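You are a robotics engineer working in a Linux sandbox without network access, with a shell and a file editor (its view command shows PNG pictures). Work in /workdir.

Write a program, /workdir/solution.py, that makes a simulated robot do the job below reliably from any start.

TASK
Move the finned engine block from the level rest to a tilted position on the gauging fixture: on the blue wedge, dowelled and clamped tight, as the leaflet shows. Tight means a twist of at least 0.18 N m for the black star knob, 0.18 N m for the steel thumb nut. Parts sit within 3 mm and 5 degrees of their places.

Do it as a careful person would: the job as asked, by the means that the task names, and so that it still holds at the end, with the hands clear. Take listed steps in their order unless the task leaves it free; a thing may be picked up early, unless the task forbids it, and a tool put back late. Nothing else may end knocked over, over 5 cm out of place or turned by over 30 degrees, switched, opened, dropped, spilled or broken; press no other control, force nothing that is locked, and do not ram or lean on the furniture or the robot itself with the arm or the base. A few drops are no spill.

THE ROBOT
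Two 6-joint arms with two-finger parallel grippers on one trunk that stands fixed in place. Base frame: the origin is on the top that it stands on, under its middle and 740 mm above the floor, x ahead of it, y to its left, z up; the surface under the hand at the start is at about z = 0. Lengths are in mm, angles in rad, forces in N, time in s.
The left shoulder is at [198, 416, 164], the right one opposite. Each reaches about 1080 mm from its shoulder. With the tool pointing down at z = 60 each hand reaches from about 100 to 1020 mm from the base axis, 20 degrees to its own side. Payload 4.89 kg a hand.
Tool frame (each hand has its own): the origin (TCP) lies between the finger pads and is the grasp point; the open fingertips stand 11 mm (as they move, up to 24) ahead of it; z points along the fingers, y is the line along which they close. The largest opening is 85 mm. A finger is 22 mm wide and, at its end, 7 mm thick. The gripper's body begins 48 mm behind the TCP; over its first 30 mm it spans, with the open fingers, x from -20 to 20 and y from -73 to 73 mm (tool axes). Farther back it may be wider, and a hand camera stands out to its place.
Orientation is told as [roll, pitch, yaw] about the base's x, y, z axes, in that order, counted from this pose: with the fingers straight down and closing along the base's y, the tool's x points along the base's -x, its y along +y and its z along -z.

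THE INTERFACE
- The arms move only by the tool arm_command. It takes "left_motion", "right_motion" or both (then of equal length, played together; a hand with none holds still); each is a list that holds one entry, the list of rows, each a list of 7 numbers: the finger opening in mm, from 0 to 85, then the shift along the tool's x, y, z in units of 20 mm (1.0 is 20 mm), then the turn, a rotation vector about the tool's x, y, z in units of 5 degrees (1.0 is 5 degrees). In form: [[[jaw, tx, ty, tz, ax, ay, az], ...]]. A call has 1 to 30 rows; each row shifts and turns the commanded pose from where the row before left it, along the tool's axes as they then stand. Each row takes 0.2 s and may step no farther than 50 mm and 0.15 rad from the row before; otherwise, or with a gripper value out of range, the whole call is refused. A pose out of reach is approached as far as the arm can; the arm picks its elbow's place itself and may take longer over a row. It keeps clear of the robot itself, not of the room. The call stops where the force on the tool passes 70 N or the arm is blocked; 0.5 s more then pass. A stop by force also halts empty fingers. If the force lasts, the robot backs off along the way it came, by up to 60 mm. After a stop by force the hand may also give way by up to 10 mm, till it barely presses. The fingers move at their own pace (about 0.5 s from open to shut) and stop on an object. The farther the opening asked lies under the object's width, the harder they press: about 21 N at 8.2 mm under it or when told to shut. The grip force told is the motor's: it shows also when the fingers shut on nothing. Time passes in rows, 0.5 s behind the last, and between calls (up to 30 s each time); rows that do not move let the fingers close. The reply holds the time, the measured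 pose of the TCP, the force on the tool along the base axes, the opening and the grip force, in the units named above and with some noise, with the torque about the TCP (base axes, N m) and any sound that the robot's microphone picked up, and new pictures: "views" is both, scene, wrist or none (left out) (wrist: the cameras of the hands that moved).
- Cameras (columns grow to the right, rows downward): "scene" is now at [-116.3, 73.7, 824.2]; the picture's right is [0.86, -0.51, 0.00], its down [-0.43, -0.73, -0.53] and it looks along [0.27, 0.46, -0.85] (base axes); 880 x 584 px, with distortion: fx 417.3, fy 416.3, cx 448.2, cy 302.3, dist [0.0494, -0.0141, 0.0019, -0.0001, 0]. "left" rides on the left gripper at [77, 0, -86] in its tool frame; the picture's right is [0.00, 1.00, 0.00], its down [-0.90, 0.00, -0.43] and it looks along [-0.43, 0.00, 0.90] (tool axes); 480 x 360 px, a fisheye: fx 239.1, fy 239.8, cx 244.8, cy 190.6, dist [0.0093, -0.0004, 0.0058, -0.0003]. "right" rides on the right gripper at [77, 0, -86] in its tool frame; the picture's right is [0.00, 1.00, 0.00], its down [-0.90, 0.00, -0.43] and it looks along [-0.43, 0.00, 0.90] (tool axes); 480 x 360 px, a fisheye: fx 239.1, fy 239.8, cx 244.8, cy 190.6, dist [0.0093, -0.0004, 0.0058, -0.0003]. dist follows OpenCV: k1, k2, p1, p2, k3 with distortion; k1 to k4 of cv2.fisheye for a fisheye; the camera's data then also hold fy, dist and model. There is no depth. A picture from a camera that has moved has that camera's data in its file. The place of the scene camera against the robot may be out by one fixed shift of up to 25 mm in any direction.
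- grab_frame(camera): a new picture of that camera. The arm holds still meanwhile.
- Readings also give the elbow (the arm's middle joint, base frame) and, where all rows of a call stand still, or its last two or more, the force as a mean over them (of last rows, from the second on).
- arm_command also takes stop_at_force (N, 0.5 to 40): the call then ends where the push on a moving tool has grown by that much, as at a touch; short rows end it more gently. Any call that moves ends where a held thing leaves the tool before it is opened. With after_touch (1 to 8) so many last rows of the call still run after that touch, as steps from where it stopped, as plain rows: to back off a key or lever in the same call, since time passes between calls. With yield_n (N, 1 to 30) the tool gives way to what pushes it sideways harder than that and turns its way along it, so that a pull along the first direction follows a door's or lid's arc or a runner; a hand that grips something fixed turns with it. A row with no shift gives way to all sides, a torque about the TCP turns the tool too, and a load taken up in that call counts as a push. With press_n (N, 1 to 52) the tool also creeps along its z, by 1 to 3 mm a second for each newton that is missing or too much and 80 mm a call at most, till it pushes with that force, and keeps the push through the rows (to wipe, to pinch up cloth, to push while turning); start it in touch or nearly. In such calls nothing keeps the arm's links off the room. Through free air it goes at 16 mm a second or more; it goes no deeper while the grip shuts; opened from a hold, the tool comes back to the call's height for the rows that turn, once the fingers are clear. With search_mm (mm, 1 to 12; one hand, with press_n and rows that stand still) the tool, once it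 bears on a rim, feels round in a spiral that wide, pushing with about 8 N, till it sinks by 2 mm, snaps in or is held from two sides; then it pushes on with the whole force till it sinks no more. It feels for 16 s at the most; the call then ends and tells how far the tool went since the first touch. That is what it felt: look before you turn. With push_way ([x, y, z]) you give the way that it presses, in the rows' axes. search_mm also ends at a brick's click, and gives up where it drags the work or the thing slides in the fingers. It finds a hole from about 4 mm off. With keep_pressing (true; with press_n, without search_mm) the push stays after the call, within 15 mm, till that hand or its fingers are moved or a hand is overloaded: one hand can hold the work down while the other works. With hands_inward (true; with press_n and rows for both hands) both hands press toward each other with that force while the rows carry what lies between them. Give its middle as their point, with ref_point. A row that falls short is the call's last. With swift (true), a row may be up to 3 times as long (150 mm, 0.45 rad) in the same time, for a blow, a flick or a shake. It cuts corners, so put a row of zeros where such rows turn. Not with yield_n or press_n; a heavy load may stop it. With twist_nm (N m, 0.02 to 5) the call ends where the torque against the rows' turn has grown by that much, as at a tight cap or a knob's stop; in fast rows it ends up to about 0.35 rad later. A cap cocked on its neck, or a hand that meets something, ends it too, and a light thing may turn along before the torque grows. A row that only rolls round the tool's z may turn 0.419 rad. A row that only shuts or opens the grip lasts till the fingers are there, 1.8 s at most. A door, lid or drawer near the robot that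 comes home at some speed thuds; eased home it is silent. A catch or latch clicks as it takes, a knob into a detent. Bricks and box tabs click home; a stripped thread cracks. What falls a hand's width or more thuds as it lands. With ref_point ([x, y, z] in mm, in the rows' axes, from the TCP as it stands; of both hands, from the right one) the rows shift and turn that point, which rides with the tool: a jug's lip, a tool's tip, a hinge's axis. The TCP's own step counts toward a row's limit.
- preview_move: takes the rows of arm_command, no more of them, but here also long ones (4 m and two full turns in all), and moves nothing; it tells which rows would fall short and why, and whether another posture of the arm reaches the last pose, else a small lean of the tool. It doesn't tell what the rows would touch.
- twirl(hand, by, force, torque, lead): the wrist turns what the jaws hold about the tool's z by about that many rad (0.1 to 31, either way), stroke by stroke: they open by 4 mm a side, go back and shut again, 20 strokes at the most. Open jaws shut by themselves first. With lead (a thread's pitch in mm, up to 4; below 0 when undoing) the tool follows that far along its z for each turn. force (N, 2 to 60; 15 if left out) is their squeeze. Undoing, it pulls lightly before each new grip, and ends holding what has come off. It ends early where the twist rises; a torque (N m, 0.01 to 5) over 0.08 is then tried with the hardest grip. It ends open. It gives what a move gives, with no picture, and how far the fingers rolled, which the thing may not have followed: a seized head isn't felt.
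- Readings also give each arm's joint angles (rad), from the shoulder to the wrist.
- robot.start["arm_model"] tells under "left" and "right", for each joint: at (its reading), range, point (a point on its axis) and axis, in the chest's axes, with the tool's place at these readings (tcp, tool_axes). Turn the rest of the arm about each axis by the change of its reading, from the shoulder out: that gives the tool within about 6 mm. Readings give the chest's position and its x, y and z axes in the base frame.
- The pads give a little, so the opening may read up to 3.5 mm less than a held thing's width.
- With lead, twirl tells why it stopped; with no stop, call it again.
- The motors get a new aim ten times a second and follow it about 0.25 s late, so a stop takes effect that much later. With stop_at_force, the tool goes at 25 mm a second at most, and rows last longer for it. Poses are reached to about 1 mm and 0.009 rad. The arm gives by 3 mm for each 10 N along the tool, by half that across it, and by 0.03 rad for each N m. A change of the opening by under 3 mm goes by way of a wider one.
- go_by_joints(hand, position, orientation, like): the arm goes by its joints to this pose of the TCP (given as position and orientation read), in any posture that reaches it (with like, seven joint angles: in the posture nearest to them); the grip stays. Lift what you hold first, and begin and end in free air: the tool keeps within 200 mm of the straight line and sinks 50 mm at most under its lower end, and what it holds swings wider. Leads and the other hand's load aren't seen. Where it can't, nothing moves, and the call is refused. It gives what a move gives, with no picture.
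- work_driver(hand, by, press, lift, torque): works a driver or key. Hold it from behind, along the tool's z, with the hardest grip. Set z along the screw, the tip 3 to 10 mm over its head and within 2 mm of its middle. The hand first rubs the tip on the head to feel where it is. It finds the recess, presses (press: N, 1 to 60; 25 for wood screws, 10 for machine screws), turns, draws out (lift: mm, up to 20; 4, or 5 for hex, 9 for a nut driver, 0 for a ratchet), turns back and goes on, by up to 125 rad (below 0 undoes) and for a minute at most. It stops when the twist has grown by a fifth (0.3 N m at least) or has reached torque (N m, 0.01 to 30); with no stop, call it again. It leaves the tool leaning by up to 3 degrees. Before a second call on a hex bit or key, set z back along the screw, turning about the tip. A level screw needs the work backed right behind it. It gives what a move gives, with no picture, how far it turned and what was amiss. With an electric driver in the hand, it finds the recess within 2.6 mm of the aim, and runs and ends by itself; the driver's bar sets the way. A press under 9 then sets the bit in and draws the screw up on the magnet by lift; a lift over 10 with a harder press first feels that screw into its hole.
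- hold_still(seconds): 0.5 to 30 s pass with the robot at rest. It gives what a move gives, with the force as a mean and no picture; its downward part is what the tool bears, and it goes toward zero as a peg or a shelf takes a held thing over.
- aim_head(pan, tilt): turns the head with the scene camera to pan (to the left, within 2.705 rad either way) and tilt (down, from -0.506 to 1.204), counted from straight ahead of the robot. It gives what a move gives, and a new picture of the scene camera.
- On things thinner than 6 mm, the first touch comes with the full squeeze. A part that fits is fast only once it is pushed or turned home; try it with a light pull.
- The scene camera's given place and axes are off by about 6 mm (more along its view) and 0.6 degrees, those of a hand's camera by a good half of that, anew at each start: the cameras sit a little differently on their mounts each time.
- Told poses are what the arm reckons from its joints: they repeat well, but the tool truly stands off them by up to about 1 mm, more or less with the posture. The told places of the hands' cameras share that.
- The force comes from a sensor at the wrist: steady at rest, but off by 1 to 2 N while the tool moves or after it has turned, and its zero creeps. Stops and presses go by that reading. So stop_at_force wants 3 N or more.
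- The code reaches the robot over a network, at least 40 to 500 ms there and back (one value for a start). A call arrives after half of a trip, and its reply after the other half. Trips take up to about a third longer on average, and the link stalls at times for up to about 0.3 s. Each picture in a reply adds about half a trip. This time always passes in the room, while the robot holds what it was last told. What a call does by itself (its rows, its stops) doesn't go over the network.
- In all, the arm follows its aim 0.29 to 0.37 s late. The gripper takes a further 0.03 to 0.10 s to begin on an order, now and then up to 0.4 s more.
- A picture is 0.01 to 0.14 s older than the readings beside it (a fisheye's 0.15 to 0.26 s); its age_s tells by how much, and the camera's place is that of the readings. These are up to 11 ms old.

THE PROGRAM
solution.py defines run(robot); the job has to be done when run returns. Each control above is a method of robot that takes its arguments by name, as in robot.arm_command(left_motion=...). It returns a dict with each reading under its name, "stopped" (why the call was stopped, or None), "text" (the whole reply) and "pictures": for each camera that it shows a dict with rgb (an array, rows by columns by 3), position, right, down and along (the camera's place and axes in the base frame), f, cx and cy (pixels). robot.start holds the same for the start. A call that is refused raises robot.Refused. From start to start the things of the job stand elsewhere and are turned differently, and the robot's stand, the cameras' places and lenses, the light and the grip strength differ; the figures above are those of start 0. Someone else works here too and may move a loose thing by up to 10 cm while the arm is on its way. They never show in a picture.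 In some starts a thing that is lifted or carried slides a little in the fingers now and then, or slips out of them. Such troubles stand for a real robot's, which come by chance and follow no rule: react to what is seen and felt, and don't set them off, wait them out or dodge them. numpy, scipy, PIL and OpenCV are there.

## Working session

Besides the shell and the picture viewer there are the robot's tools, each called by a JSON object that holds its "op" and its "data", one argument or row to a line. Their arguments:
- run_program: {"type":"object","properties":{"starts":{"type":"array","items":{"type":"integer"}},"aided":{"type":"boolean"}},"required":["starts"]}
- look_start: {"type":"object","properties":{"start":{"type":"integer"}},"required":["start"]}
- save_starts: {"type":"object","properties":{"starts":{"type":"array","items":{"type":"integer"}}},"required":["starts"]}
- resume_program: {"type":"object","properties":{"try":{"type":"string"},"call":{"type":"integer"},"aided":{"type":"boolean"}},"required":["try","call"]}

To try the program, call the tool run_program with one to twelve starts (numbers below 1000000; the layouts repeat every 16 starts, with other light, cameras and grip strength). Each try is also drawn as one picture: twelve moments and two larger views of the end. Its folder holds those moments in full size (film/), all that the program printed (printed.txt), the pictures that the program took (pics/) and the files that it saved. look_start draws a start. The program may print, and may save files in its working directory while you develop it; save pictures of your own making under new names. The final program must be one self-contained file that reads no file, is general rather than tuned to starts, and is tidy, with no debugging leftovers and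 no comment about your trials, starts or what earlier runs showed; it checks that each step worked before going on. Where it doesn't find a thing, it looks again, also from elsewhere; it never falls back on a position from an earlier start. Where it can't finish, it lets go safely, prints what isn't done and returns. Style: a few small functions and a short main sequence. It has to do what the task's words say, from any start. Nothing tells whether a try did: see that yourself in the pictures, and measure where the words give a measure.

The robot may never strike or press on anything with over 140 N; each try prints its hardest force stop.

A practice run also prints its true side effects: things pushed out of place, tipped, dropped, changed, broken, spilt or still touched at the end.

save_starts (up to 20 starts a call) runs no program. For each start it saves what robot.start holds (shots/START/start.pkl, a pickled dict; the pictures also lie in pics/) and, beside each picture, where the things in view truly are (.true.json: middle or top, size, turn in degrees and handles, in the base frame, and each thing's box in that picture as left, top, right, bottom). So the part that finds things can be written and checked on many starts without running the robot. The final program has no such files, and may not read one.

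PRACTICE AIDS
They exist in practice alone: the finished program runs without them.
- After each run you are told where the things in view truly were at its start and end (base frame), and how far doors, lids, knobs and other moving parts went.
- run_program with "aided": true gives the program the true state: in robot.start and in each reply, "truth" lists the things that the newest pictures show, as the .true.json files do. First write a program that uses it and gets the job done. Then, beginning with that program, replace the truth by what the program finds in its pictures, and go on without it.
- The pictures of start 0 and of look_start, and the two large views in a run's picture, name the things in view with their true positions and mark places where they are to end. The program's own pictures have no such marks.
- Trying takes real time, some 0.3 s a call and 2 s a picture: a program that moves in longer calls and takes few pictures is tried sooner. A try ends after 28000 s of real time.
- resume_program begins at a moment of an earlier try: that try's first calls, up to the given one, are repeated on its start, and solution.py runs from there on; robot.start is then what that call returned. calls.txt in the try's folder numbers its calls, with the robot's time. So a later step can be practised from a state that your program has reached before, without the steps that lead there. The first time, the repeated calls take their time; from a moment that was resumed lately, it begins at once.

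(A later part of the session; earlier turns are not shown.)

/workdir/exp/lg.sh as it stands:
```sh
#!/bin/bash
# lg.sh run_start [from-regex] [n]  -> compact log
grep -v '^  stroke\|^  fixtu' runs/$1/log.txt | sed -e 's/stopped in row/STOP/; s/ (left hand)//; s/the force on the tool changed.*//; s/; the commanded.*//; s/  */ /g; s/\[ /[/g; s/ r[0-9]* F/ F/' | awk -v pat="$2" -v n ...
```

{"op": "run_program", "data": {
  "starts": [96,97,99,101,102,103,104,105,106,107,108,111]
}}

```text
start 96: the program ran to its end; ended at 839 s after 403 calls; force stops 0; side effects: none; picture: runs/045_start96/film.png
truly, at the start (base frame, mm): blue tilt wedge middle [260.0, 187.0, 50.0], turned -90.0 degrees; steel dowel middle [388.0, 710.0, 18.0], turned -152.0 degrees; steel dowel middle [359.0, 919.0, 18.0], turned -111.0 degrees; finned engine block middle [187.0, 635.0, 49.0], turned 42.0 degrees; brass clamp disc middle [176.0, 858.0, 8.0], turned 133.0 degrees; steel thumb nut middle [429.0, 890.0, 9.0], turned 172.0 degrees; black star knob middle [411.0, 653.0, 13.0], turned -5.0 degrees; hinge pin middle [385.0, -63.0, 47.0], turned -90.0 degrees; nylon washer middle [320.0, -37.0, 21.0], turned -90.0 degrees; hinge pin middle [385.0, -167.0, 47.0], turned -90.0 degrees; nylon washer middle [320.0, -89.0, 21.0], turned -90.0 degrees; peg board middle [320.0, -115.0, 13.0], turned -90.0 degrees; red locking cap middle [320.0, -141.0, 18.0], turned 0.0 degrees; flanged bush middle [255.0, -37.0, 18.0], turned -90.0 degrees; red tilt wedge middle [365.0, 194.0, 58.0], turned -90.0 degrees; flanged bush middle [255.0, -89.0, 18.0], turned -90.0 degrees
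truly, at the end (base frame, mm): blue tilt wedge middle [285.0, 462.0, 66.0], turned -90.0 degrees; steel dowel middle [285.0, 524.0, 79.0], turned -153.0 degrees; steel dowel middle [285.0, 451.0, 53.0], turned 116.0 degrees; finned engine block middle [285.0, 476.0, 97.0], turned -90.0 degrees; brass clamp disc middle [285.0, 462.0, 136.0], turned 48.0 degrees; steel thumb nut middle [285.0, 400.0, 33.0], turned 44.0 degrees; black star knob middle [285.0, 455.0, 156.0], turned -39.0 degrees
The thumb nut is tight: it takes 0.38 N m.
The star knob is tight: it takes 0.36 N m.
The block is set up on the blue wedge, dowelled and clamped tight.

start 97: the program ran to its end; ended at 987 s after 442 calls; force stops 0; side effects: none; picture: runs/045_start97/film.png
truly, at the start (base frame, mm): blue tilt wedge middle [260.0, 187.0, 50.0], turned -90.0 degrees; steel dowel middle [496.0, 904.0, 18.0], turned 91.0 degrees; steel dowel middle [451.0, 708.0, 18.0], turned 122.0 degrees; finned engine block middle [231.0, 825.0, 28.0], turned 39.0 degrees; brass clamp disc middle [421.0, 641.0, 8.0], turned -38.0 degrees; steel thumb nut middle [256.0, 890.0, 9.0], turned -83.0 degrees; black star knob middle [156.0, 908.0, 13.0], turned 110.0 degrees; hinge pin middle [385.0, -63.0, 47.0], turned -90.0 degrees; nylon washer middle [320.0, -37.0, 21.0], turned -90.0 degrees; dowel holder middle [330.0, 840.0, 8.0], turned -90.0 degrees; nylon washer middle [320.0, -89.0, 21.0], turned -90.0 degrees; red tilt wedge middle [365.0, 194.0, 58.0], turned -90.0 degrees; flanged bush middle [255.0, -37.0, 18.0], turned -90.0 degrees; hinge pin middle [385.0, -167.0, 47.0], turned -90.0 degrees; flanged bush middle [255.0, -89.0, 18.0], turned -90.0 degrees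; peg board middle [320.0, -115.0, 13.0], turned -90.0 degrees
truly, at the end (base frame, mm): blue tilt wedge middle [284.0, 462.0, 66.0], turned -90.0 degrees; steel dowel middle [284.0, 451.0, 53.0], turned -24.0 degrees; steel dowel middle [285.0, 524.0, 79.0], turned 118.0 degrees; finned engine block middle [285.0, 476.0, 97.0], turned -91.0 degrees; brass clamp disc middle [284.0, 462.0, 136.0], turned -82.0 degrees; steel thumb nut middle [285.0, 400.0, 33.0], turned 120.0 degrees; black star knob middle [284.0, 455.0, 156.0], turned 18.0 degrees
The thumb nut is tight: it takes 0.36 N m.
The star knob is tight: it takes 0.35 N m.
The block is set up on the blue wedge, dowelled and clamped tight.

start 99: the program ran to its end; ended at 846 s after 408 calls; force stops 0; side effects: none; picture: runs/045_start99/film.png
truly, at the start (base frame, mm): blue tilt wedge middle [260.0, 187.0, 50.0], turned -90.0 degrees; steel dowel middle [189.0, 632.0, 18.0], turned 123.0 degrees; steel dowel middle [222.0, 800.0, 18.0], turned -53.0 degrees; finned engine block middle [280.0, 692.0, 63.0], turned 142.0 degrees; brass clamp disc middle [403.0, 949.0, 8.0], turned 78.0 degrees; steel thumb nut middle [187.0, 870.0, 9.0], turned 82.0 degrees; black star knob middle [84.0, 720.0, 13.0], turned -105.0 degrees; hinge pin middle [385.0, -63.0, 47.0], turned -90.0 degrees; nylon washer middle [320.0, -37.0, 21.0], turned -90.0 degrees; hinge pin middle [385.0, -167.0, 47.0], turned -90.0 degrees; dowel holder middle [330.0, 840.0, 8.0], turned -90.0 degrees; nylon washer middle [320.0, -89.0, 21.0], turned -90.0 degrees; red locking cap middle [320.0, -141.0, 18.0], turned 0.0 degrees; peg board middle [320.0, -115.0, 13.0], turned -90.0 degrees;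 flanged bush middle [255.0, -37.0, 18.0], turned -90.0 degrees; red tilt wedge middle [365.0, 194.0, 58.0], turned -90.0 degrees
truly, at the end (base frame, mm): blue tilt wedge middle [284.0, 462.0, 66.0], turned -90.0 degrees; steel dowel middle [285.0, 524.0, 79.0], turned 95.0 degrees; steel dowel middle [285.0, 451.0, 53.0], turned 157.0 degrees; finned engine block middle [285.0, 476.0, 97.0], turned 90.0 degrees; brass clamp disc middle [285.0, 462.0, 136.0], turned 4.0 degrees; steel thumb nut middle [285.0, 400.0, 33.0], turned -136.0 degrees; black star knob middle [284.0, 456.0, 156.0], turned 138.0 degrees
The thumb nut is tight: it takes 0.40 N m.
The star knob is tight: it takes 0.40 N m.
The block is set up on the blue wedge, dowelled and clamped tight.

start 101: the program ran to its end; ended at 813 s after 435 calls; force stops 0; side effects: none; picture: runs/045_start101/film.png
truly, at the start (base frame, mm): blue tilt wedge middle [260.0, 187.0, 50.0], turned -90.0 degrees; steel dowel middle [399.0, 1041.0, 18.0], turned 149.0 degrees; steel dowel middle [445.0, 631.0, 18.0], turned -90.0 degrees; finned engine block middle [243.0, 480.0, 55.0], turned 60.0 degrees; brass clamp disc middle [99.0, 656.0, 8.0], turned -73.0 degrees; steel thumb nut middle [242.0, 867.0, 9.0], turned -52.0 degrees; black star knob middle [519.0, 921.0, 13.0], turned -7.0 degrees; hinge pin middle [385.0, -63.0, 47.0], turned -90.0 degrees; nylon washer middle [320.0, -37.0, 21.0], turned -90.0 degrees; red tilt wedge middle [365.0, 194.0, 58.0], turned -90.0 degrees; nylon washer middle [320.0, -89.0, 21.0], turned -90.0 degrees; flanged bush middle [255.0, -37.0, 18.0], turned -90.0 degrees; flanged bush middle [255.0, -89.0, 18.0], turned -90.0 degrees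; peg board middle [320.0, -115.0, 13.0], turned -90.0 degrees; hinge pin middle [385.0, -167.0, 47.0], turned -90.0 degrees; red locking cap middle [320.0, -141.0, 18.0], turned 0.0 degrees
truly, at the end (base frame, mm): blue tilt wedge middle [285.0, 461.0, 66.0], turned -90.0 degrees; steel dowel middle [285.0, 524.0, 79.0], turned -153.0 degrees; steel dowel middle [286.0, 451.0, 53.0], turned 164.0 degrees; finned engine block middle [286.0, 475.0, 97.0], turned 90.0 degrees; brass clamp disc middle [286.0, 462.0, 136.0], turned -179.0 degrees; steel thumb nut middle [285.0, 400.0, 33.0], turned 147.0 degrees; black star knob middle [285.0, 455.0, 156.0], turned -103.0 degrees
The thumb nut is tight: it takes 0.45 N m.
The star knob is tight: it takes 0.37 N m.
The block is set up on the blue wedge, dowelled and clamped tight.

start 102: the program ran to its end; ended at 1137 s after 551 calls; force stops 0; side effects: none; picture: runs/045_start102/film.png
truly, at the start (base frame, mm): blue tilt wedge middle [210.0, 187.0, 50.0], turned -90.0 degrees; steel dowel middle [226.0, 963.0, 18.0], turned 96.0 degrees; steel dowel middle [389.0, 600.0, 18.0], turned 68.0 degrees; finned engine block middle [441.0, 760.0, 28.0], turned -86.0 degrees; brass clamp disc middle [75.0, 765.0, 8.0], turned -72.0 degrees; steel thumb nut middle [504.0, 825.0, 9.0], turned 38.0 degrees; black star knob middle [301.0, 848.0, 13.0], turned 117.0 degrees; hinge pin middle [335.0, -63.0, 47.0], turned -90.0 degrees; hinge pin middle [335.0, -167.0, 47.0], turned -90.0 degrees; nylon washer middle [270.0, -37.0, 21.0], turned -90.0 degrees; nylon washer middle [270.0, -89.0, 21.0], turned -90.0 degrees; dowel holder middle [341.0, 752.0, 8.0], turned -78.0 degrees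; red tilt wedge middle [315.0, 194.0, 58.0], turned -90.0 degrees; red locking cap middle [270.0, -141.0, 18.0], turned 0.0 degrees; peg board middle [270.0, -115.0, 13.0], turned -90.0 degrees; flanged bush middle [205.0, -37.0, 18.0], turned -90.0 degrees
truly, at the end (base frame, mm): blue tilt wedge middle [235.0, 462.0, 66.0], turned -90.0 degrees; steel dowel middle [235.0, 451.0, 53.0], turned -37.0 degrees; finned engine block middle [235.0, 476.0, 97.0], turned 90.0 degrees; brass clamp disc middle [235.0, 462.0, 136.0], turned 177.0 degrees; steel thumb nut middle [235.0, 400.0, 33.0], turned -87.0 degrees; black star knob middle [235.0, 456.0, 156.0], turned 11.0 degrees
Looking again, as the fingers missed the clamp disc.
The thumb nut is tight: it takes 0.37 N m.
The star knob is tight: it takes 0.48 N m.
The block is set up on the blue wedge, dowelled and clamped tight.

start 103: the program ran to its end; ended at 1073 s after 571 calls; force stops 0; side effects: none; picture: runs/045_start103/film.png
truly, at the start (base frame, mm): blue tilt wedge middle [260.0, 187.0, 50.0], turned -90.0 degrees; steel dowel middle [248.0, 983.0, 18.0], turned 92.0 degrees; steel dowel middle [358.0, 772.0, 18.0], turned -174.0 degrees; finned engine block middle [319.0, 512.0, 55.0], turned -69.0 degrees; brass clamp disc middle [403.0, 929.0, 8.0], turned 101.0 degrees; steel thumb nut middle [169.0, 654.0, 9.0], turned 152.0 degrees; black star knob middle [53.0, 703.0, 13.0], turned 7.0 degrees; hinge pin middle [385.0, -63.0, 47.0], turned -90.0 degrees; dowel holder middle [330.0, 840.0, 8.0], turned -90.0 degrees; nylon washer middle [320.0, -37.0, 21.0], turned -90.0 degrees; nylon washer middle [320.0, -89.0, 21.0], turned -90.0 degrees; hinge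 pin middle [385.0, -167.0, 47.0], turned -90.0 degrees; red tilt wedge middle [365.0, 194.0, 58.0], turned -90.0 degrees; peg board middle [320.0, -115.0, 13.0], turned -90.0 degrees; flanged bush middle [255.0, -37.0, 18.0], turned -90.0 degrees; red locking cap middle [320.0, -141.0, 18.0], turned 0.0 degrees
truly, at the end (base frame, mm): blue tilt wedge middle [284.0, 462.0, 66.0], turned -90.0 degrees; steel dowel middle [285.0, 525.0, 79.0], turned 61.0 degrees; steel dowel middle [285.0, 451.0, 53.0], turned 37.0 degrees; finned engine block middle [285.0, 476.0, 97.0], turned -90.0 degrees; brass clamp disc middle [285.0, 462.0, 136.0], turned 20.0 degrees; steel thumb nut middle [285.0, 400.0, 33.0], turned -4.0 degrees; black star knob middle [284.0, 456.0, 156.0], turned -101.0 degrees
The thumb nut is tight: it takes 0.34 N m.
The star knob is tight: it takes 0.36 N m.
The block is set up on the blue wedge, dowelled and clamped tight.

start 104: the program ran to its end; ended at 1156 s after 525 calls; force stops 0; side effects: none; picture: runs/045_start104/film.png
truly, at the start (base frame, mm): blue tilt wedge middle [260.0, 187.0, 50.0], turned -90.0 degrees; steel dowel middle [73.0, 735.0, 18.0], turned -146.0 degrees; steel dowel middle [356.0, 622.0, 18.0], turned -174.0 degrees; finned engine block middle [260.0, 488.0, 55.0], turned 0.0 degrees; brass clamp disc middle [403.0, 910.0, 8.0], turned 147.0 degrees; steel thumb nut middle [374.0, 982.0, 9.0], turned 61.0 degrees; black star knob middle [137.0, 773.0, 13.0], turned 111.0 degrees; dowel holder middle [330.0, 840.0, 8.0], turned -90.0 degrees; hinge pin middle [385.0, -63.0, 47.0], turned -90.0 degrees; nylon washer middle [320.0, -37.0, 21.0], turned -90.0 degrees; red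 tilt wedge middle [365.0, 194.0, 58.0], turned -90.0 degrees; nylon washer middle [320.0, -89.0, 21.0], turned -90.0 degrees; hinge pin middle [385.0, -167.0, 47.0], turned -90.0 degrees; leaflet middle [501.0, 604.0, 133.0], turned -94.0 degrees; peg board middle [320.0, -115.0, 13.0], turned -90.0 degrees; flanged bush middle [255.0, -37.0, 18.0], turned -90.0 degrees
truly, at the end (base frame, mm): blue tilt wedge middle [286.0, 461.0, 66.0], turned -90.0 degrees; steel dowel middle [286.0, 524.0, 79.0], turned 156.0 degrees; steel dowel middle [286.0, 450.0, 53.0], turned 138.0 degrees; finned engine block middle [286.0, 475.0, 97.0], turned 90.0 degrees; brass clamp disc middle [286.0, 461.0, 136.0], turned 75.0 degrees; steel thumb nut middle [285.0, 400.0, 33.0], turned -67.0 degrees; black star knob middle [286.0, 455.0, 156.0], turned 12.0 degrees
The thumb nut is tight: it takes 0.37 N m.
Looking again, as the dowel did not come along: stopped in row 7 (left hand): the held thing left the tool; the commanded pose is now the measured one.
Looking again, as the clamp disc did not come along: stopped in row 7 (left hand): the held thing left the tool; the commanded pose is now the measured one.
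The star knob is tight: it takes 0.38 N m.
The block is set up on the blue wedge, dowelled and clamped tight.

start 105: the program ran to its end; ended at 1110 s after 536 calls; force stops 0; side effects: none; picture: runs/045_start105/film.png
truly, at the start (base frame, mm): blue tilt wedge middle [260.0, 187.0, 50.0], turned -90.0 degrees; steel dowel middle [389.0, 626.0, 18.0], turned 67.0 degrees; steel dowel middle [173.0, 700.0, 18.0], turned 168.0 degrees; finned engine block middle [321.0, 515.0, 55.0], turned -45.0 degrees; brass clamp disc middle [204.0, 891.0, 8.0], turned -13.0 degrees; steel thumb nut middle [482.0, 966.0, 9.0], turned -21.0 degrees; black star knob middle [432.0, 758.0, 13.0], turned 123.0 degrees; hinge pin middle [385.0, -63.0, 47.0], turned -90.0 degrees; nylon washer middle [320.0, -37.0, 21.0], turned -90.0 degrees; nylon washer middle [320.0, -89.0, 21.0], turned -90.0 degrees; flanged bush middle [255.0, -37.0, 18.0], turned -90.0 degrees; red tilt wedge middle [365.0, 194.0, 58.0], turned -90.0 degrees; hinge pin middle [385.0, -167.0, 47.0], turned -90.0 degrees; dowel holder middle [330.0, 840.0, 8.0], turned -90.0 degrees; flanged bush middle [255.0, -89.0, 18.0], turned -90.0 degrees; peg board middle [320.0, -115.0, 13.0], turned -90.0 degrees
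truly, at the end (base frame, mm): blue tilt wedge middle [285.0, 461.0, 66.0], turned -90.0 degrees; steel dowel middle [285.0, 524.0, 79.0], turned 68.0 degrees; steel dowel middle [285.0, 450.0, 53.0], turned 97.0 degrees; finned engine block middle [285.0, 475.0, 97.0], turned -90.0 degrees; brass clamp disc middle [285.0, 461.0, 136.0], turned -106.0 degrees; steel thumb nut middle [285.0, 400.0, 33.0], turned -143.0 degrees; black star knob middle [285.0, 455.0, 156.0], turned 88.0 degrees
The thumb nut is tight: it takes 0.24 N m.
Looking again, as the left hand was stopped on its way: stopped in row 2 (left hand): the held thing left the tool; the commanded pose is now the measured one.
The star knob is tight: it takes 0.40 N m.
The block is set up on the blue wedge, dowelled and clamped tight.

start 106: the program ran to its end; ended at 1100 s after 490 calls; force stops 0; side effects: none; picture: runs/045_start106/film.png
truly, at the start (base frame, mm): blue tilt wedge middle [260.0, 187.0, 50.0], turned -90.0 degrees; steel dowel middle [123.0, 593.0, 18.0], turned -66.0 degrees; steel dowel middle [379.0, 550.0, 6.0], turned 102.0 degrees; finned engine block middle [272.0, 934.0, 39.0], turned 92.0 degrees; brass clamp disc middle [430.0, 608.0, 8.0], turned 159.0 degrees; steel thumb nut middle [102.0, 656.0, 9.0], turned 8.0 degrees; black star knob middle [186.0, 787.0, 13.0], turned 80.0 degrees; dowel holder middle [330.0, 840.0, 8.0], turned -90.0 degrees; hinge pin middle [385.0, -63.0, 47.0], turned -90.0 degrees; nylon washer middle [320.0, -37.0, 21.0], turned -90.0 degrees; nylon washer middle [320.0, -89.0, 21.0], turned -90.0 degrees; red tilt wedge middle [365.0, 194.0, 58.0], turned -90.0 degrees; flanged bush middle [255.0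, -37.0, 18.0], turned -90.0 degrees; hinge pin middle [385.0, -167.0, 47.0], turned -90.0 degrees; flanged bush middle [255.0, -89.0, 18.0], turned -90.0 degrees; peg board middle [320.0, -115.0, 13.0], turned -90.0 degrees
truly, at the end (base frame, mm): blue tilt wedge middle [285.0, 462.0, 66.0], turned -90.0 degrees; steel dowel middle [480.0, 429.0, 6.0], turned 178.0 degrees; steel dowel middle [285.0, 524.0, 79.0], turned 156.0 degrees; finned engine block middle [285.0, 475.0, 97.0], turned 90.0 degrees; brass clamp disc middle [285.0, 461.0, 136.0], turned 114.0 degrees; steel thumb nut middle [285.0, 400.0, 33.0], turned -179.0 degrees; black star knob middle [285.0, 455.0, 156.0], turned -39.0 degrees
The thumb nut is tight: it takes 0.35 N m.
The star knob is tight: it takes 0.35 N m.
The block is set up on the blue wedge, dowelled and clamped tight.

start 107: the program ran to its end; ended at 870 s after 432 calls; force stops 0; side effects: none; picture: runs/045_start107/film.png
truly, at the start (base frame, mm): blue tilt wedge middle [260.0, 187.0, 50.0], turned -90.0 degrees; steel dowel middle [248.0, 897.0, 18.0], turned 103.0 degrees; steel dowel middle [397.0, 680.0, 18.0], turned -76.0 degrees; finned engine block middle [383.0, 481.0, 46.0], turned -80.0 degrees; brass clamp disc middle [134.0, 625.0, 8.0], turned -137.0 degrees; steel thumb nut middle [395.0, 609.0, 9.0], turned -148.0 degrees; black star knob middle [314.0, 949.0, 13.0], turned 8.0 degrees; hinge pin middle [385.0, -63.0, 47.0], turned -90.0 degrees; red tilt wedge middle [365.0, 194.0, 58.0], turned -90.0 degrees; dowel holder middle [330.0, 840.0, 8.0], turned -90.0 degrees; nylon washer middle [320.0, -37.0, 21.0], turned -90.0 degrees; nylon washer middle [320.0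, -89.0, 21.0], turned -90.0 degrees; hinge pin middle [385.0, -167.0, 47.0], turned -90.0 degrees; flanged bush middle [255.0, -37.0, 18.0], turned -90.0 degrees; peg board middle [320.0, -115.0, 13.0], turned -90.0 degrees; red locking cap middle [320.0, -141.0, 18.0], turned 0.0 degrees
truly, at the end (base frame, mm): blue tilt wedge middle [285.0, 462.0, 66.0], turned -90.0 degrees; steel dowel middle [285.0, 524.0, 79.0], turned 72.0 degrees; steel dowel middle [285.0, 451.0, 53.0], turned 164.0 degrees; finned engine block middle [285.0, 476.0, 97.0], turned -90.0 degrees; brass clamp disc middle [285.0, 462.0, 136.0], turned 164.0 degrees; steel thumb nut middle [285.0, 400.0, 33.0], turned 93.0 degrees; black star knob middle [285.0, 456.0, 156.0], turned -105.0 degrees
The thumb nut is tight: it takes 0.53 N m.
The star knob is tight: it takes 0.45 N m.
The block is set up on the blue wedge, dowelled and clamped tight.

start 108: the program ran to its end; ended at 986 s after 436 calls; force stops 0; side effects: none; picture: runs/045_start108/film.png
truly, at the start (base frame, mm): blue tilt wedge middle [260.0, 187.0, 50.0], turned -90.0 degrees; steel dowel middle [143.0, 648.0, 18.0], turned -68.0 degrees; steel dowel middle [336.0, 928.0, 18.0], turned 142.0 degrees; finned engine block middle [419.0, 679.0, 28.0], turned -79.0 degrees; brass clamp disc middle [402.0, 916.0, 8.0], turned -147.0 degrees; steel thumb nut middle [121.0, 596.0, 9.0], turned 114.0 degrees; black star knob middle [436.0, 809.0, 13.0], turned -120.0 degrees; hinge pin middle [385.0, -63.0, 47.0], turned -90.0 degrees; red tilt wedge middle [365.0, 194.0, 58.0], turned -90.0 degrees; dowel holder middle [330.0, 840.0, 8.0], turned -90.0 degrees; nylon washer middle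 [320.0, -37.0, 21.0], turned -90.0 degrees; nylon washer middle [320.0, -89.0, 21.0], turned -90.0 degrees; hinge pin middle [385.0, -167.0, 47.0], turned -90.0 degrees; flanged bush middle [255.0, -37.0, 18.0], turned -90.0 degrees; peg board middle [320.0, -115.0, 13.0], turned -90.0 degrees; red locking cap middle [320.0, -141.0, 18.0], turned 0.0 degrees
truly, at the end (base frame, mm): blue tilt wedge middle [286.0, 462.0, 66.0], turned -90.0 degrees; steel dowel middle [286.0, 525.0, 79.0], turned -115.0 degrees; steel dowel middle [286.0, 451.0, 53.0], turned 5.0 degrees; finned engine block middle [286.0, 476.0, 97.0], turned -90.0 degrees; brass clamp disc middle [286.0, 462.0, 136.0], turned 140.0 degrees; steel thumb nut middle [285.0, 400.0, 33.0], turned -47.0 degrees; black star knob middle [286.0, 456.0, 156.0], turned 137.0 degrees
The thumb nut is tight: it takes 0.45 N m.
The star knob is tight: it takes 0.41 N m.
The block is set up on the blue wedge, dowelled and clamped tight.

start 111: the program ran to its end; ended at 832 s after 425 calls; force stops 0; side effects: none; picture: runs/045_start111/film.png
truly, at the start (base frame, mm): blue tilt wedge middle [260.0, -213.0, 50.0], turned -90.0 degrees; steel dowel middle [286.0, 558.0, 18.0], turned 63.0 degrees; steel dowel middle [397.0, 193.0, 18.0], turned 47.0 degrees; finned engine block middle [281.0, 473.0, 49.0], turned -142.0 degrees; brass clamp disc middle [97.0, 244.0, 8.0], turned -161.0 degrees; steel thumb nut middle [427.0, 264.0, 9.0], turned 146.0 degrees; black star knob middle [470.0, 487.0, 13.0], turned 170.0 degrees; leaflet middle [614.0, 139.0, 133.0], turned -90.0 degrees; bearing box middle [190.0, 1005.0, 8.0], turned -87.0 degrees; blue mailer right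 inner wall middle [190.0, 1131.0, 2.0], turned to 0.0 degrees (shut 90.0, open 0.0); red tilt wedge middle [365.0, -206.0, 58.0], turned -90.0 degrees; blue mailer right wall top middle [190.0, 1170.0, 2.0], turned to 0.0 degrees (shut 90.0, open 0.0); blue mailer right outer wall middle [190.0, 1210.0, 2.0], turned to -0.0 degrees (shut 90.0, open 0.0); blue mailer right back ear middle [282.0, 1225.0, 2.0], turned to 0.0 degrees (shut 90.0, open 0.0); blue mailer right front ear middle [98.0, 1225.0, 2.0], turned to -0.0 degrees (shut 90.0, open 0.0)
truly, at the end (base frame, mm): blue tilt wedge middle [285.0, 62.0, 66.0], turned -90.0 degrees; steel dowel middle [285.0, 51.0, 53.0], turned -132.0 degrees; steel dowel middle [285.0, 125.0, 79.0], turned -12.0 degrees; finned engine block middle [285.0, 76.0, 97.0], turned 90.0 degrees; brass clamp disc middle [285.0, 62.0, 136.0], turned -176.0 degrees; steel thumb nut middle [285.0, 0.0, 33.0], turned 68.0 degrees; black star knob middle [285.0, 56.0, 156.0], turned 23.0 degrees
truly, parts that move: blue mailer right inner wall turns from 90 (shut) to 0 (open) degrees: 0 at the start, 0 to 0 on the way, 0 at the end; blue mailer right wall top turns from 90 (shut) to 0 (open) degrees: 0 at the start, 0 to 0 on the way, 0 at the end; blue mailer right outer wall turns from 90 (shut) to 0 (open) degrees: -0 at the start, -0 to -0 on the way, -0 at the end; blue mailer right back ear turns from 90 (shut) to 0 (open) degrees: 0 at the start, 0 to 0 on the way, 0 at the end; blue mailer right front ear turns from 90 (shut) to 0 (open) degrees: -0 at the start, -0 to -0 on the way, -0 at the end; blue mailer right lid wing turns from 90 (shut) to 0 (open) degrees: 0 at the start, 0 to 0 on the way, 0 at the end
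Looking again, as the thumb nut has been moved.
The thumb nut is tight: it takes 0.40 N m.
The star knob is tight: it takes 0.41 N m.
The block is set up on the blue wedge, dowelled and clamped tight.
```

```bash
cd /workdir; exp/lg.sh 045_start106 "" 400 | grep -v "travel\|sought\|centre" | grep -n "" | sed -n '1,130p' | cut -c1-165
```

```text
1:fixture 0.77 [284.75 559.92 0.28 -0.05 0.02 -89.91] mount [-0.74 -2.22 -7.02 0.24 0.11 0.2 ] 13
2: found blue wedge 0.84 (0.00) 1 [260. 203.6 69.2 -90.1 0.1]
3: found red wedge 0.88 (0.00) 1 [364.9 203.6 66.9 -89.9 0. ]
4: found clamp disc 0.88 (0.00) 3 [429.5 607.3 7.3 1.2 0. ]
5: found engine block 0.80 (0.00) 4 [271.5 933.4 39.4 92.1 0. ]
6: found dowel holder 0.83 (0.00) 1 [329.8 839.9 8.1 90.2 0. ]
7: found thumb nut 0.71 (0.00) 4 [102.5 655.5 8.9 0.7 0. ]
8: found star knob 0.80 (0.00) 4 [185. 786.3 13. 22.2 0. ]
9: found dowel 0.93 (0.00) 1 [377.3 549.8 5.3 35.1 90. ]
10: found dowel 0.88 (0.00) 2 [122.9 592.1 18. 0.1 0. ]
11:inspect star knob 0.78 [185.6 786.6 13.2 19.2 0. ] seat [-258.48 -98.75 -245.76 -18.97 -13.57 107.85] c47 t124 F[-2.1 1.9 0. ] jaw 85.1 
12:grip star knob rest0 w38 take 11.9 leave 12.0 lean 0 22
13:take star knob 0.87 [0.14 0.67 0.01 0. 0. 0.07] c51 t132 F[-2.7 1.2 0. ] jaw 54.3 
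14: shut [0.22 -0.42 0.36 0.28 -0.11 -0.22] c54 t139 F[-0.1 0. -0.2] jaw 39.1 
15: hold [0.81 0.71 0.51 0.55 0.71 0.5 0.54] [0.16 0.1 0.04 0.01 -0.02 -0.03] c56 t141 F[0.1 -0.3 -0.8] jaw 39.1 
16: hold [0.81 0.68 0.38 0.5 0.66 0.41 0.48] [0.09 0.03 0.02 0.01 0. -0.12] c59 t146 F[1.3 -0.4 -0.4] jaw 39.1 
17: over [-0.18 0.03 24.01 -0.22 -0.01 -0.38] c61 t150 F[0.3 -0.1 -0.1] jaw 39.1 
18: touch 0.2 [0.13 -0.07 0.21 0.19 -0.02 -0.32] c62 t152 F[0. -0.4 1. ] jaw 39.1 STOP 8: 
19:inspect blue wedge 0.77 [259.6 203.5 69.1 -89.8 0. ] seat [274.64 -25.88 -16.5 0.02 0.02 0.08] c72 t172 F[0. -1.1 0.4] jaw 85.1 
20:grip blue wedge seat w8 take 10.6 leave 11.9 lean 28 8
21:take blue wedge 0.91 [0.04 0.5 0.02 0. 0.01 -0.21] c76 t179 F[0.7 -1.3 -0.3] jaw 23.6 
22: shut [-0.29 -0.11 0.42 -0.38 -0.28 0.14] c79 t185 F[0.6 -0.8 0.9] jaw 8.0 
23: hold [0.66 0.53 -0.03 -0.08 0.54 -0.05 -0.05] [-0.37 -0.15 -0.1 0.31 -0.15 -0.5 ] c81 t188 F[0. -0.3 -5.9] jaw 8.0 
24: hold [0.73 0.61 0.13 -0.12 0.61 0.13 -0.08] [-0.1 -0.07 -0.04 0.1 0.12 0.06] c84 t194 F[0.1 -0.7 -5.7] jaw 8.0 
25: local 0.76 [0.21 -0.1 -0.15 -0. 0. -0.08]
26: over [-0.43 -0.53 25.56 -0.16 0.22 0.05] c86 t197 F[-0.1 0. -6. ] jaw 8.0 
27: touch -0.0 [0.02 1.99 -0.57 0.43 -0.31 -0.44] c87 t200 F[0.5 -0.2 -5.3] jaw 8.0 STOP 8: 
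28: press -0.4 [0.62 2.09 -0.81 0.3 -0.22 -0.47] c88 t202 F[-0.1 0. -0.4] jaw 8.0 
29:inspect blue wedge 0.91 [285.1 478.3 85.1 -90. 0. ] seat [-0.12 0.3 -0.45 0.01 -0.01 -0.11] c97 t218 F[-1. 0.3 -0.7] jaw 85.1 
30:FITTED blue wedge c97 t218 F[-1. 0.3 -0.7] jaw 85.1 
31:inspect thumb nut 0.76 [102.4 656.1 9.1 -1.3 0. ] seat [-256.5 -182.22 -24.35 0.05 -0.02 88.57] c103 t230 F[-0.5 0.2 0.6] jaw 85.1 
32:grip thumb nut seat w29 take 11.7 leave 9.2 lean 10 6
33:take thumb nut 0.85 [0.05 -0.02 -0. -0. -0. -0. ] c107 t238 F[-1.7 1. -0.5] jaw 45.2 
34: shut [-0.53 0.15 0.25 -0.13 -0.37 0.45] c110 t244 F[0.2 0.5 0.2] jaw 29.6 
35: hold [0.59 0.46 0.45 0.18 0.46 0.42 0.28] [0.28 0.03 0.1 -0. 0.02 0.07] c112 t247 F[0.1 0.6 -1. ] jaw 29.6 
36: hold [0.52 0.39 0.24 0.24 0.36 0.22 0.05] [0.11 0.01 0.03 0. 0. 0.02] c116 t257 F[4. -2. -0.6] jaw 29.6 
37: local 0.64 [0.21 -0.09 -0.21 -0. -0. -0.08]
38: over [0.08 0.38 16.7 0.16 -0.06 0.37] c118 t260 F[0.4 0.2 -1. ] jaw 29.6 
39: touch -0.7 [0.06 -0.13 7.31 -0.06 0.11 -0.16] c119 t262 F[-0.4 -0.1 0.4] jaw 29.3 STOP 4: 
40: press -0.7 [0.06 -0.13 7.31 -0.06 0.11 -0.16] c120 t264 F[-1.9 -0.3 6.6] jaw 29.3 
41:inspect thumb nut 0.67 [284.9 399.9 41. -44.2 0.1] seat [0.01 -0.13 7.64 -0. -0. 45.66] c128 t277 F[-2.1 0.9 -0.4] jaw 85.1 
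42:tighten thumb nut right 6 105 150 120
43: proof 0.00 0.00 [0.29 0.27 0.23 0.21 0.17 0.13 0.07 -0.02 0.05 0.3 0.35 0.31] c182 t420 F[0.5 0.6 -0.7] jaw 40.9 
44:inspect thumb nut 0.76 [285.1 400.1 33.2 -90.8 0. ] seat [-0.16 0.07 -0.14 0. 0. -0.86] c198 t455 F[-2.2 2.5 -0.1] jaw 85.1 
45:FITTED thumb nut c198 t455 F[-2.2 2.5 -0.1] jaw 85.1 
46:inspect dowel 0.67 [378.3 549.8 5.5 11.9 90. ] seat [5.17 75.92 -58.56 -87.63 49.63 61.42] c205 t470 F[-1.6 1.2 -0.3] jaw 85.1 
47:grip dowel rest0 w12 take -4.4 leave 11.9 lean 70 5
48:take dowel 0.74 [-0.02 0.13 0.81 0.03 0. 0. ] c210 t480 F[-4.7 3.5 -0.7] jaw 28.3 
49: shut [0.17 -0.01 0.88 0.25 0.12 -0.11] c213 t487 F[0.3 -0.5 0.1] jaw 12.0 
50: hold [0.62 0.52 0.3 ] [-0.05 -0.06 -0.05 0.01 -0.01 -0.46] c215 t489 F[0.2 -0.6 -0.4] jaw 12.0 
51: hold [0.28 0.88 0.88] [-0.02 0.02 1.78 -0. 0.01 0.11] c221 t506 F[4.9 -3.5 0.1] jaw 12.0 
52: over [-0. -0.25 23.76 -0.12 0.02 -0.07] c223 t509 F[0.6 -0.1 -0.6] jaw 12.0 
53: touch -1.5 [-0.24 0.64 -1.49 -0.09 -0.1 0.28] c224 t512 F[-0.4 -0.4 -0.9] jaw 12.0 STOP 9: 
54:inspect dowel 0.94 [239.3 239.5 17.9 -119.9 0. ] seat [294.95 -46. 40.77 5.28 -19.51 -29.72] c233 t528 F[-2.4 2. 0.1] jaw 85.1 
55:grip dowel seat w12 take 11.7 leave 10.9 lean 10 7
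56:take dowel 0.86 [0.53 0.63 0. -0. 0. -0. ] c237 t536 F[-1.9 1.2 -0.3] jaw 27.9 
57: shut [0.21 -0.35 0.83 0.01 0.08 -0.05] c240 t542 F[0.1 -0.3 -0.2] jaw 12.0 
58: hold [0.95 0.83 0.79] [0.14 -0.02 0.04 0.01 0.02 0.01] c242 t544 F[0.1 0.1 -0.2] jaw 12.0 
59: hold [0.3 0.56 0.51] [0.01 0. 1.24 -0. 0.01 -0.03] c246 t552 F[-1.8 2.1 -0.3] jaw 12.0 
60: local 0.92 [0.03 0.33 -0.04 0.08 0. -0.22]
61: over [0.92 0.28 15.77 0.4 0.21 0.09] c248 t556 F[0.1 -0.3 -0.6] jaw 12.0 
62: touch -1.0 [-0.41 0.31 -0.99 -0.07 -0.16 0.36] c249 t558 F[0.6 -1.1 0.5] jaw 12.0 STOP 5: 
63: press -1.0 [-0.42 0.32 -1.05 -0.18 0. 0.35] c250 t560 F[1.4 -4.7 3.5] jaw 12.0 
64:inspect dowel 0.64 [285.3 521.9 79.3 57. 20. ] seat [2.44 0.61 0.88 0.19 -0.68 148.56] c261 t581 F[1.1 0.6 0.5] jaw 85.1 
65:FITTED dowel c261 t581 F[1.1 0.6 0.5] jaw 85.1 
66:inspect dowel 0.81 [123.3 592.3 18. 0.4 0. ] seat [-114.78 -161.39 -79.83 -15.7 -15.69 89.34] c267 t593 F[1.1 0.9 -0.2] jaw 85.1 
67:grip dowel seat w12 take 10.7 leave 11.0 lean 20 4
68:take dowel 0.74 [0.02 0.23 0. 0. 0. 0. ] c270 t598 F[0.8 1.3 -0.1] jaw 28.3 
69: shut [-0.18 -0.07 -0.54 0.16 -0.29 0.34] c273 t604 F[0.5 -0.5 0.8] jaw 11.6 
70: hold [0.77 0.72 0.67] [0.03 0.01 0.01 0. -0.02 -0. ] c275 t607 F[-0.2 0.3 -1.4] jaw 11.6 
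71: hold [0.83 0.76 0.54] [0.09 0.02 -0. -0. 0.03 0.05] c279 t617 F[1.9 -1.4 0.5] jaw 11.6 
72: local 0.91 [0.46 -0.22 0.18 0.06 0. -0.17]
73: over [-0.07 -0.1 16.18 -0.46 0.24 0.21] c281 t620 F[0.6 -0.2 -0.9] jaw 11.6 
74: touch -0.2 [0.05 0.44 -0.23 0.2 -0.12 -0.02] c282 t623 F[-0.8 0.4 1.3] jaw 11.6 STOP 6: 
75: press -0.2 [0.09 0.45 -0.23 0.27 0.12 -0.07] c283 t624 F[-2.8 0.4 7.5] jaw 11.6 
76:inspect dowel 0.82 [285. 450.4 52.7 -41.7 20. ] seat [0.76 -0.15 0.35 -0.48 0.2 46.37] c292 t640 F[-2.4 1.7 0.2] jaw 85.1 
77:FITTED dowel c292 t640 F[-2.4 1.7 0.2] jaw 85.1 
78:inspect engine block 0.78 [271.8 933.7 39.1 92.1 0. ] seat [-396.44 -12.34 -208.28 30.89 -0.47 -175.28] c298 t652 F[-2.7 1.1 0.8] jaw 85.1 
79:grip engine block seat w56 take 11.6 leave 11.7 lean 10 14
80:take engine block 0.90 [0. -0.32 -0.02 0. 0.04 -0. ] c301 t659 F[-3.7 1.1 0.8] jaw 72.0 
81: shut [0.16 -0.14 0.05 -0.41 -0.25 0.05] c304 t666 F[-0.4 -0.3 -0.3] jaw 56.0 
82: hold [0.76 0.63 0.47 0.09 0.64 0.42 0.1 ] [0.06 0.08 0.04 0.03 -0.07 -0.25] c306 t668 F[0.3 0.8 -5.2] jaw 56.0 
83: hold [0.77 0.65 -0.04 0.02 0.64 -0.11 0.05] [0.01 0.05 0.05 0.04 0.09 -0.09] c310 t678 F[0. 0.6 -3.8] jaw 56.0 
84: local 0.94 [0.68 -0.13 0.18 0.01 0. -0.02]
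85: over [0.14 -0.12 103.55 0.07 -0.06 -0.07] c312 t681 F[-0.2 0.2 -3.8] jaw 56.0 
86: touch 23.8 [-1.18 -0.01 23.8 0.07 -0.06 -0.07] c313 t686 F[0.6 -0.1 -2.9] jaw 56.0 STOP 22: 
87: press 23.4 [-1.04 0.07 23.42 0.08 -0.35 -0.02] c314 t688 F[0.4 -1.8 2.1] jaw 56.0 
88: search 17.3 [5.34 -0.02 17.31 0.97 0.33 -0.58] c315 t705 F[4.1 -9.5 1.8] jaw 56.0 left joints allow a turn about the tool's z of: [4.014, -2.094] the left tool w
89: hold [0.17 0.2 0.03 0.64 0.22 0.01 0.63] [0.19 -0.16 0.75 -0.23 -7.97 0.31] c317 t709 F[0.9 0.8 -4. ] jaw 56.0 
90: hold [0.79 0.72 0.14 0.29 0.73 0.11 0.29] [-0.06 -0.1 -0.08 -0.05 -0.09 0.11] c321 t720 F[5. -1.6 -3.6] jaw 56.0 
91: local 0.95 [0.44 0.08 0.13 0. -0. -0. ]
92: over [0.13 1. 103.2 -0.21 0.04 0.03] c323 t724 F[0.2 0.5 -4.5] jaw 56.0 
93: touch 22.6 [-0.19 0.85 22.56 0.45 0.1 -0.18] c324 t729 F[-0.5 0.3 -3.4] jaw 56.0 STOP 22: 
94: press 22.0 [-0.46 1.76 21.98 0.28 0.44 -0.13] c325 t730 F[-0.8 -2.6 3.3] jaw 56.0 
95: search 14.6 [2.52 1.52 14.69 0.15 0.73 -0.28] c326 t739 F[0.3 -0.5 -2.2] jaw 56.0 STOP 3: it sank and bears again, or is held from two sides; the comm left joint
96: hold [0.2 0.17 0.43 0.3 0.19 0.23 0.31] [-0.4 -0.01 5.08 -0.02 12.4 0.06] c328 t743 F[0.2 0.5 -3.4] jaw 56.0 
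97: hold [0.42 0.57 0.46 0.11 0.47 0.14 0.21] [0.14 0.25 -4.6 0.04 -0.19 -0.77] c332 t753 F[-3.2 3.7 -4.3] jaw 56.0 
98: over [0.27 0.27 23.43 0.02 0.21 -0. ] c334 t757 F[0.4 0.1 -3.4] jaw 56.0 
99: touch -1.5 [-0.03 -0.43 -1.47 0.02 0.21 -0. ] c335 t760 F[0. 0.1 -3.7] jaw 56.0 STOP 9: 
100:inspect engine block 0.80 [200.5 838.5 38.9 89.6 0. ] seat [-307.04 -83.75 -175.97 -31.16 -0.19 176.84] c345 t778 F[0.1 -0.8 -1. ] jaw 85.1 
101:grip engine block seat w56 take 11.7 leave 11.7 lean 10 14
102:take engine block 0.87 [-0.19 -0.25 -0.01 0. 0.04 -0.22] c348 t783 F[-0.1 -0.5 -0.5] jaw 72.4 
103: shut [-0.22 -0.78 0.56 -0.16 -0.13 0.32] c351 t790 F[-0.7 0.4 -0.4] jaw 56.0 
104: hold [0.78 0.66 0.47 0.13 0.66 0.46 -0.04] [-0.13 0.01 -0.05 0.01 -0. -0.28] c353 t793 F[0.1 1. -3.6] jaw 56.0 
105: hold [0.84 0.72 -0.06 0.1 0.7 -0.08 0.09] [-0.01 0.03 0.04 0.01 0.03 -0.12] c357 t802 F[-0.9 0.6 -3.4] jaw 56.0 
106: local 0.85 [0.33 -0.15 0.08 0.01 0. -0.04]
107: over [-0.3 0.28 103.85 -0.17 0.06 0.51] c359 t805 F[0.1 0.3 -3.8] jaw 56.0 
108: touch 0.2 [-0.92 -0.34 0.2 0.14 0.06 -0.29] c360 t812 F[0.1 -0.7 -2.3] jaw 56.0 STOP 27: 
109: press 0.1 [-0.63 0.08 0.12 0.03 0. -0.27] c361 t814 F[-1.8 -3.6 4.7] jaw 56.0 
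110:inspect engine block 0.75 [284.9 475.4 96.5 89.4 20. ] seat [1.28 0.05 0.03 0.04 -0.36 179.37] c371 t832 F[1.7 -1. -0.3] jaw 85.1 
111:FITTED engine block c371 t832 F[1.7 -1. -0.3] jaw 85.1 
112:inspect clamp disc 0.90 [430. 607.2 7.5 -0.2 0. ] seat [-89.44 145.37 -169.61 -15.6 -15.74 88.76] c377 t844 F[1.6 -1.1 0.6] jaw 85.1 
113:grip clamp disc seat w50 take 12.0 leave 8.2 lean 0 7
114:take clamp disc 0.89 [-0.1 0.06 -0. 0. -0. 0.03] c380 t848 F[0.9 -1. 0.5] jaw 65.2 
115: shut [0.45 0.28 -0.25 -0.17 0.12 0.06] c383 t855 F[0.6 0.2 0.5] jaw 49.6 
116: hold [0.69 0.6 0.57 0.51 0.59 0.54 0.54] [0.35 -0.01 0.14 -0.01 0.02 -0.02] c385 t857 F[0.6 0.2 -2.7] jaw 49.6 
117: hold [0.87 0.76 0.53 0.53 0.76 0.57 0.18] [0.31 -0.05 0.12 0.02 0. -0.03] c388 t863 F[0.7 -0.5 -2. ] jaw 49.6 
118: local 0.63 [0.35 -0.28 0.04 0.02 -0. -0.06]
119: over [-0.19 0.25 30.25 0.12 0.29 0.06] c390 t867 F[-0.1 -0.6 -1.7] jaw 49.6 
120: touch -0.3 [-0.01 -0.24 -0.28 -0.17 -0.24 -0.24] c391 t870 F[-0.9 -0.1 -2.8] jaw 49.6 STOP 9: 
121: press -0.4 [-0.01 -0.04 -0.37 -0.11 -0.24 -0.24] c392 t871 F[-4.3 -3.8 4.2] jaw 49.6 
122:inspect clamp disc 0.86 [285.4 461.6 135.6 -1.4 20. ] seat [0.92 0.44 -0. 0.41 -0.41 88.55] c401 t887 F[-0.3 1.8 -1.2] jaw 85.1 
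123:FITTED clamp disc c401 t887 F[-0.3 1.8 -1.2] jaw 85.1 
124:inspect star knob 0.82 [479.9 799.1 13.5 -30.4 0. ] seat [-270. 195.59 -249.34 -10.33 -18.17 58.9 ] c407 t900 F[-0.7 2.4 -0.1] jaw 85.1 
125:grip star knob seat w38 take 12.0 leave 11.6 lean 0 14
126:take star knob 0.88 [-0.11 0.33 0.01 0. 0. -0.03] c410 t905 F[-1.1 1.3 -1.3] jaw 54.3 
127: shut [-0.81 -0.54 0.19 -0. -0.11 0.4 ] c413 t912 F[0.3 0.1 1. ] jaw 38.8 
128: hold [0.77 0.67 0.38 0.44 0.63 0.38 0.38] [0. 0.02 -0. 0. 0.01 -0.01] c415 t914 F[-0.2 0.5 -0.3] jaw 38.8 
129: hold [0.75 0.61 0.41 0.45 0.58 0.36 0.28] [0.02 -0.02 0.01 0. 0.02 -0.3 ] c418 t921 F[1. -1. 0.4] jaw 38.8 
130: local 0.60 [-0.11 0.01 -0.04 0.02 0. -0.05]
```

```bash
cd /workdir && ls runs/045_start106/*.jpg | sed 's/.*\///' | sed -n '30,70p' | tr '\n' ' '; cat /tmp/v1.py; sed -n '308,336p' runs/045_start106/calls.txt | cut -c1-220
```

```text
v030_inspect_nut.jpg v031_inspect_nut.jpg v032_inspect_nut.jpg v033_inspect_dowel.jpg v034_inspect_dowel.jpg v035_take_dowel.jpg v036_hold_dowel.jpg v037_hold_dowel.jpg v038_inspect_dowel.jpg v039_inspect_dowel.jpg v040_take_dowel.jpg v041_hold_dowel.jpg v042_hold_dowel.jpg v043_local_wedge.jpg v044_inspect_dowel.jpg v045_inspect_dowel.jpg v046_inspect_dowel.jpg v047_inspect_dowel.jpg v048_take_dowel.jpg v049_hold_dowel.jpg v050_hold_dowel.jpg v051_local_wedge.jpg v052_inspect_dowel.jpg v053_inspect_dowel.jpg v054_inspect_block.jpg v055_inspect_block.jpg v056_take_block.jpg v057_hold_block.jpg v058_hold_block.jpg v059_local_wedge.jpg v060_hold_block.jpg v061_hold_block.jpg v062_local_wedge.jpg v063_hold_block.jpg v064_hold_block.jpg v065_inspect_block.jpg v066_inspect_block.jpg v067_take_block.jpg v068_hold_block.jpg v069_hold_block.jpg v070_local_wedge.jpg exec(open('/workdir/exp/base.py').read())
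run=sys.argv[1]; ims=[]
for r in records(run):
    if r['tag'] in sys.argv[2].split(',') and int(sys.argv[3])<=r['call']<=int(sys.argv[4]):
        r.setdefault('things',[]); V,k,th=load(r)
        for v in V:
            sz=int(sys.argv[5]) if len(sys.argv)>5 else 100
            im=overlay(v,k.looks(r['pose']),r['pose'],size=sz,zoom=300/sz); raw=overlay(v,k.shape,r['pose'],size=sz,zoom=300/sz,others=[(type('S',(),{'solids':[np.array([[0,0,1,-1e6]])]}),EYE)])
            ims+= [label(raw,'%s c%d'%(r['tag'],r['call'])),im]
montage(ims[:20],4)
308 675.4 s arm_command
309 677.5 s arm_command
310 677.9 s grab_frame
311 680.0 s arm_command
312 681.1 s arm_command
313 686.5 s arm_command
314 688.1 s arm_command
315 705.3 s arm_command
316 709.0 s arm_command
317 709.4 s grab_frame
318 714.2 s arm_command
319 717.8 s arm_command
320 720.0 s arm_command
321 720.4 s grab_frame
322 722.4 s arm_command
323 723.6 s arm_command
324 729.0 s arm_command
325 730.5 s arm_command
326 739.2 s arm_command
327 742.8 s arm_command
328 743.1 s grab_frame
329 747.5 s arm_command
330 751.1 s arm_command
331 753.3 s arm_command
332 753.7 s grab_frame
333 755.9 s arm_command
334 757.0 s arm_command
335 759.7 s arm_command
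336 761.1 s arm_command
```

```bash
cd /workdir && python3 - <<'E'
import cv2,numpy as np
d='runs/045_start106/'
F=['v052_inspect_dowel','v053_inspect_dowel','v058_hold_block','v060_hold_block','v061_hold_block','v063_hold_block']
ims=[cv2.resize(cv2.imread(d+f+'.jpg'),(640,480),interpolation=cv2.INTER_AREA) for f in F]
ims=[(255*(i/255.)**.7).astype(np.uint8) for i in ims]
cv2.imwrite('pics/m.png',np.vstack([np.hstack(ims[i:i+2]) for i in (0,2,4)]))
E
```

```text
(no output)
```

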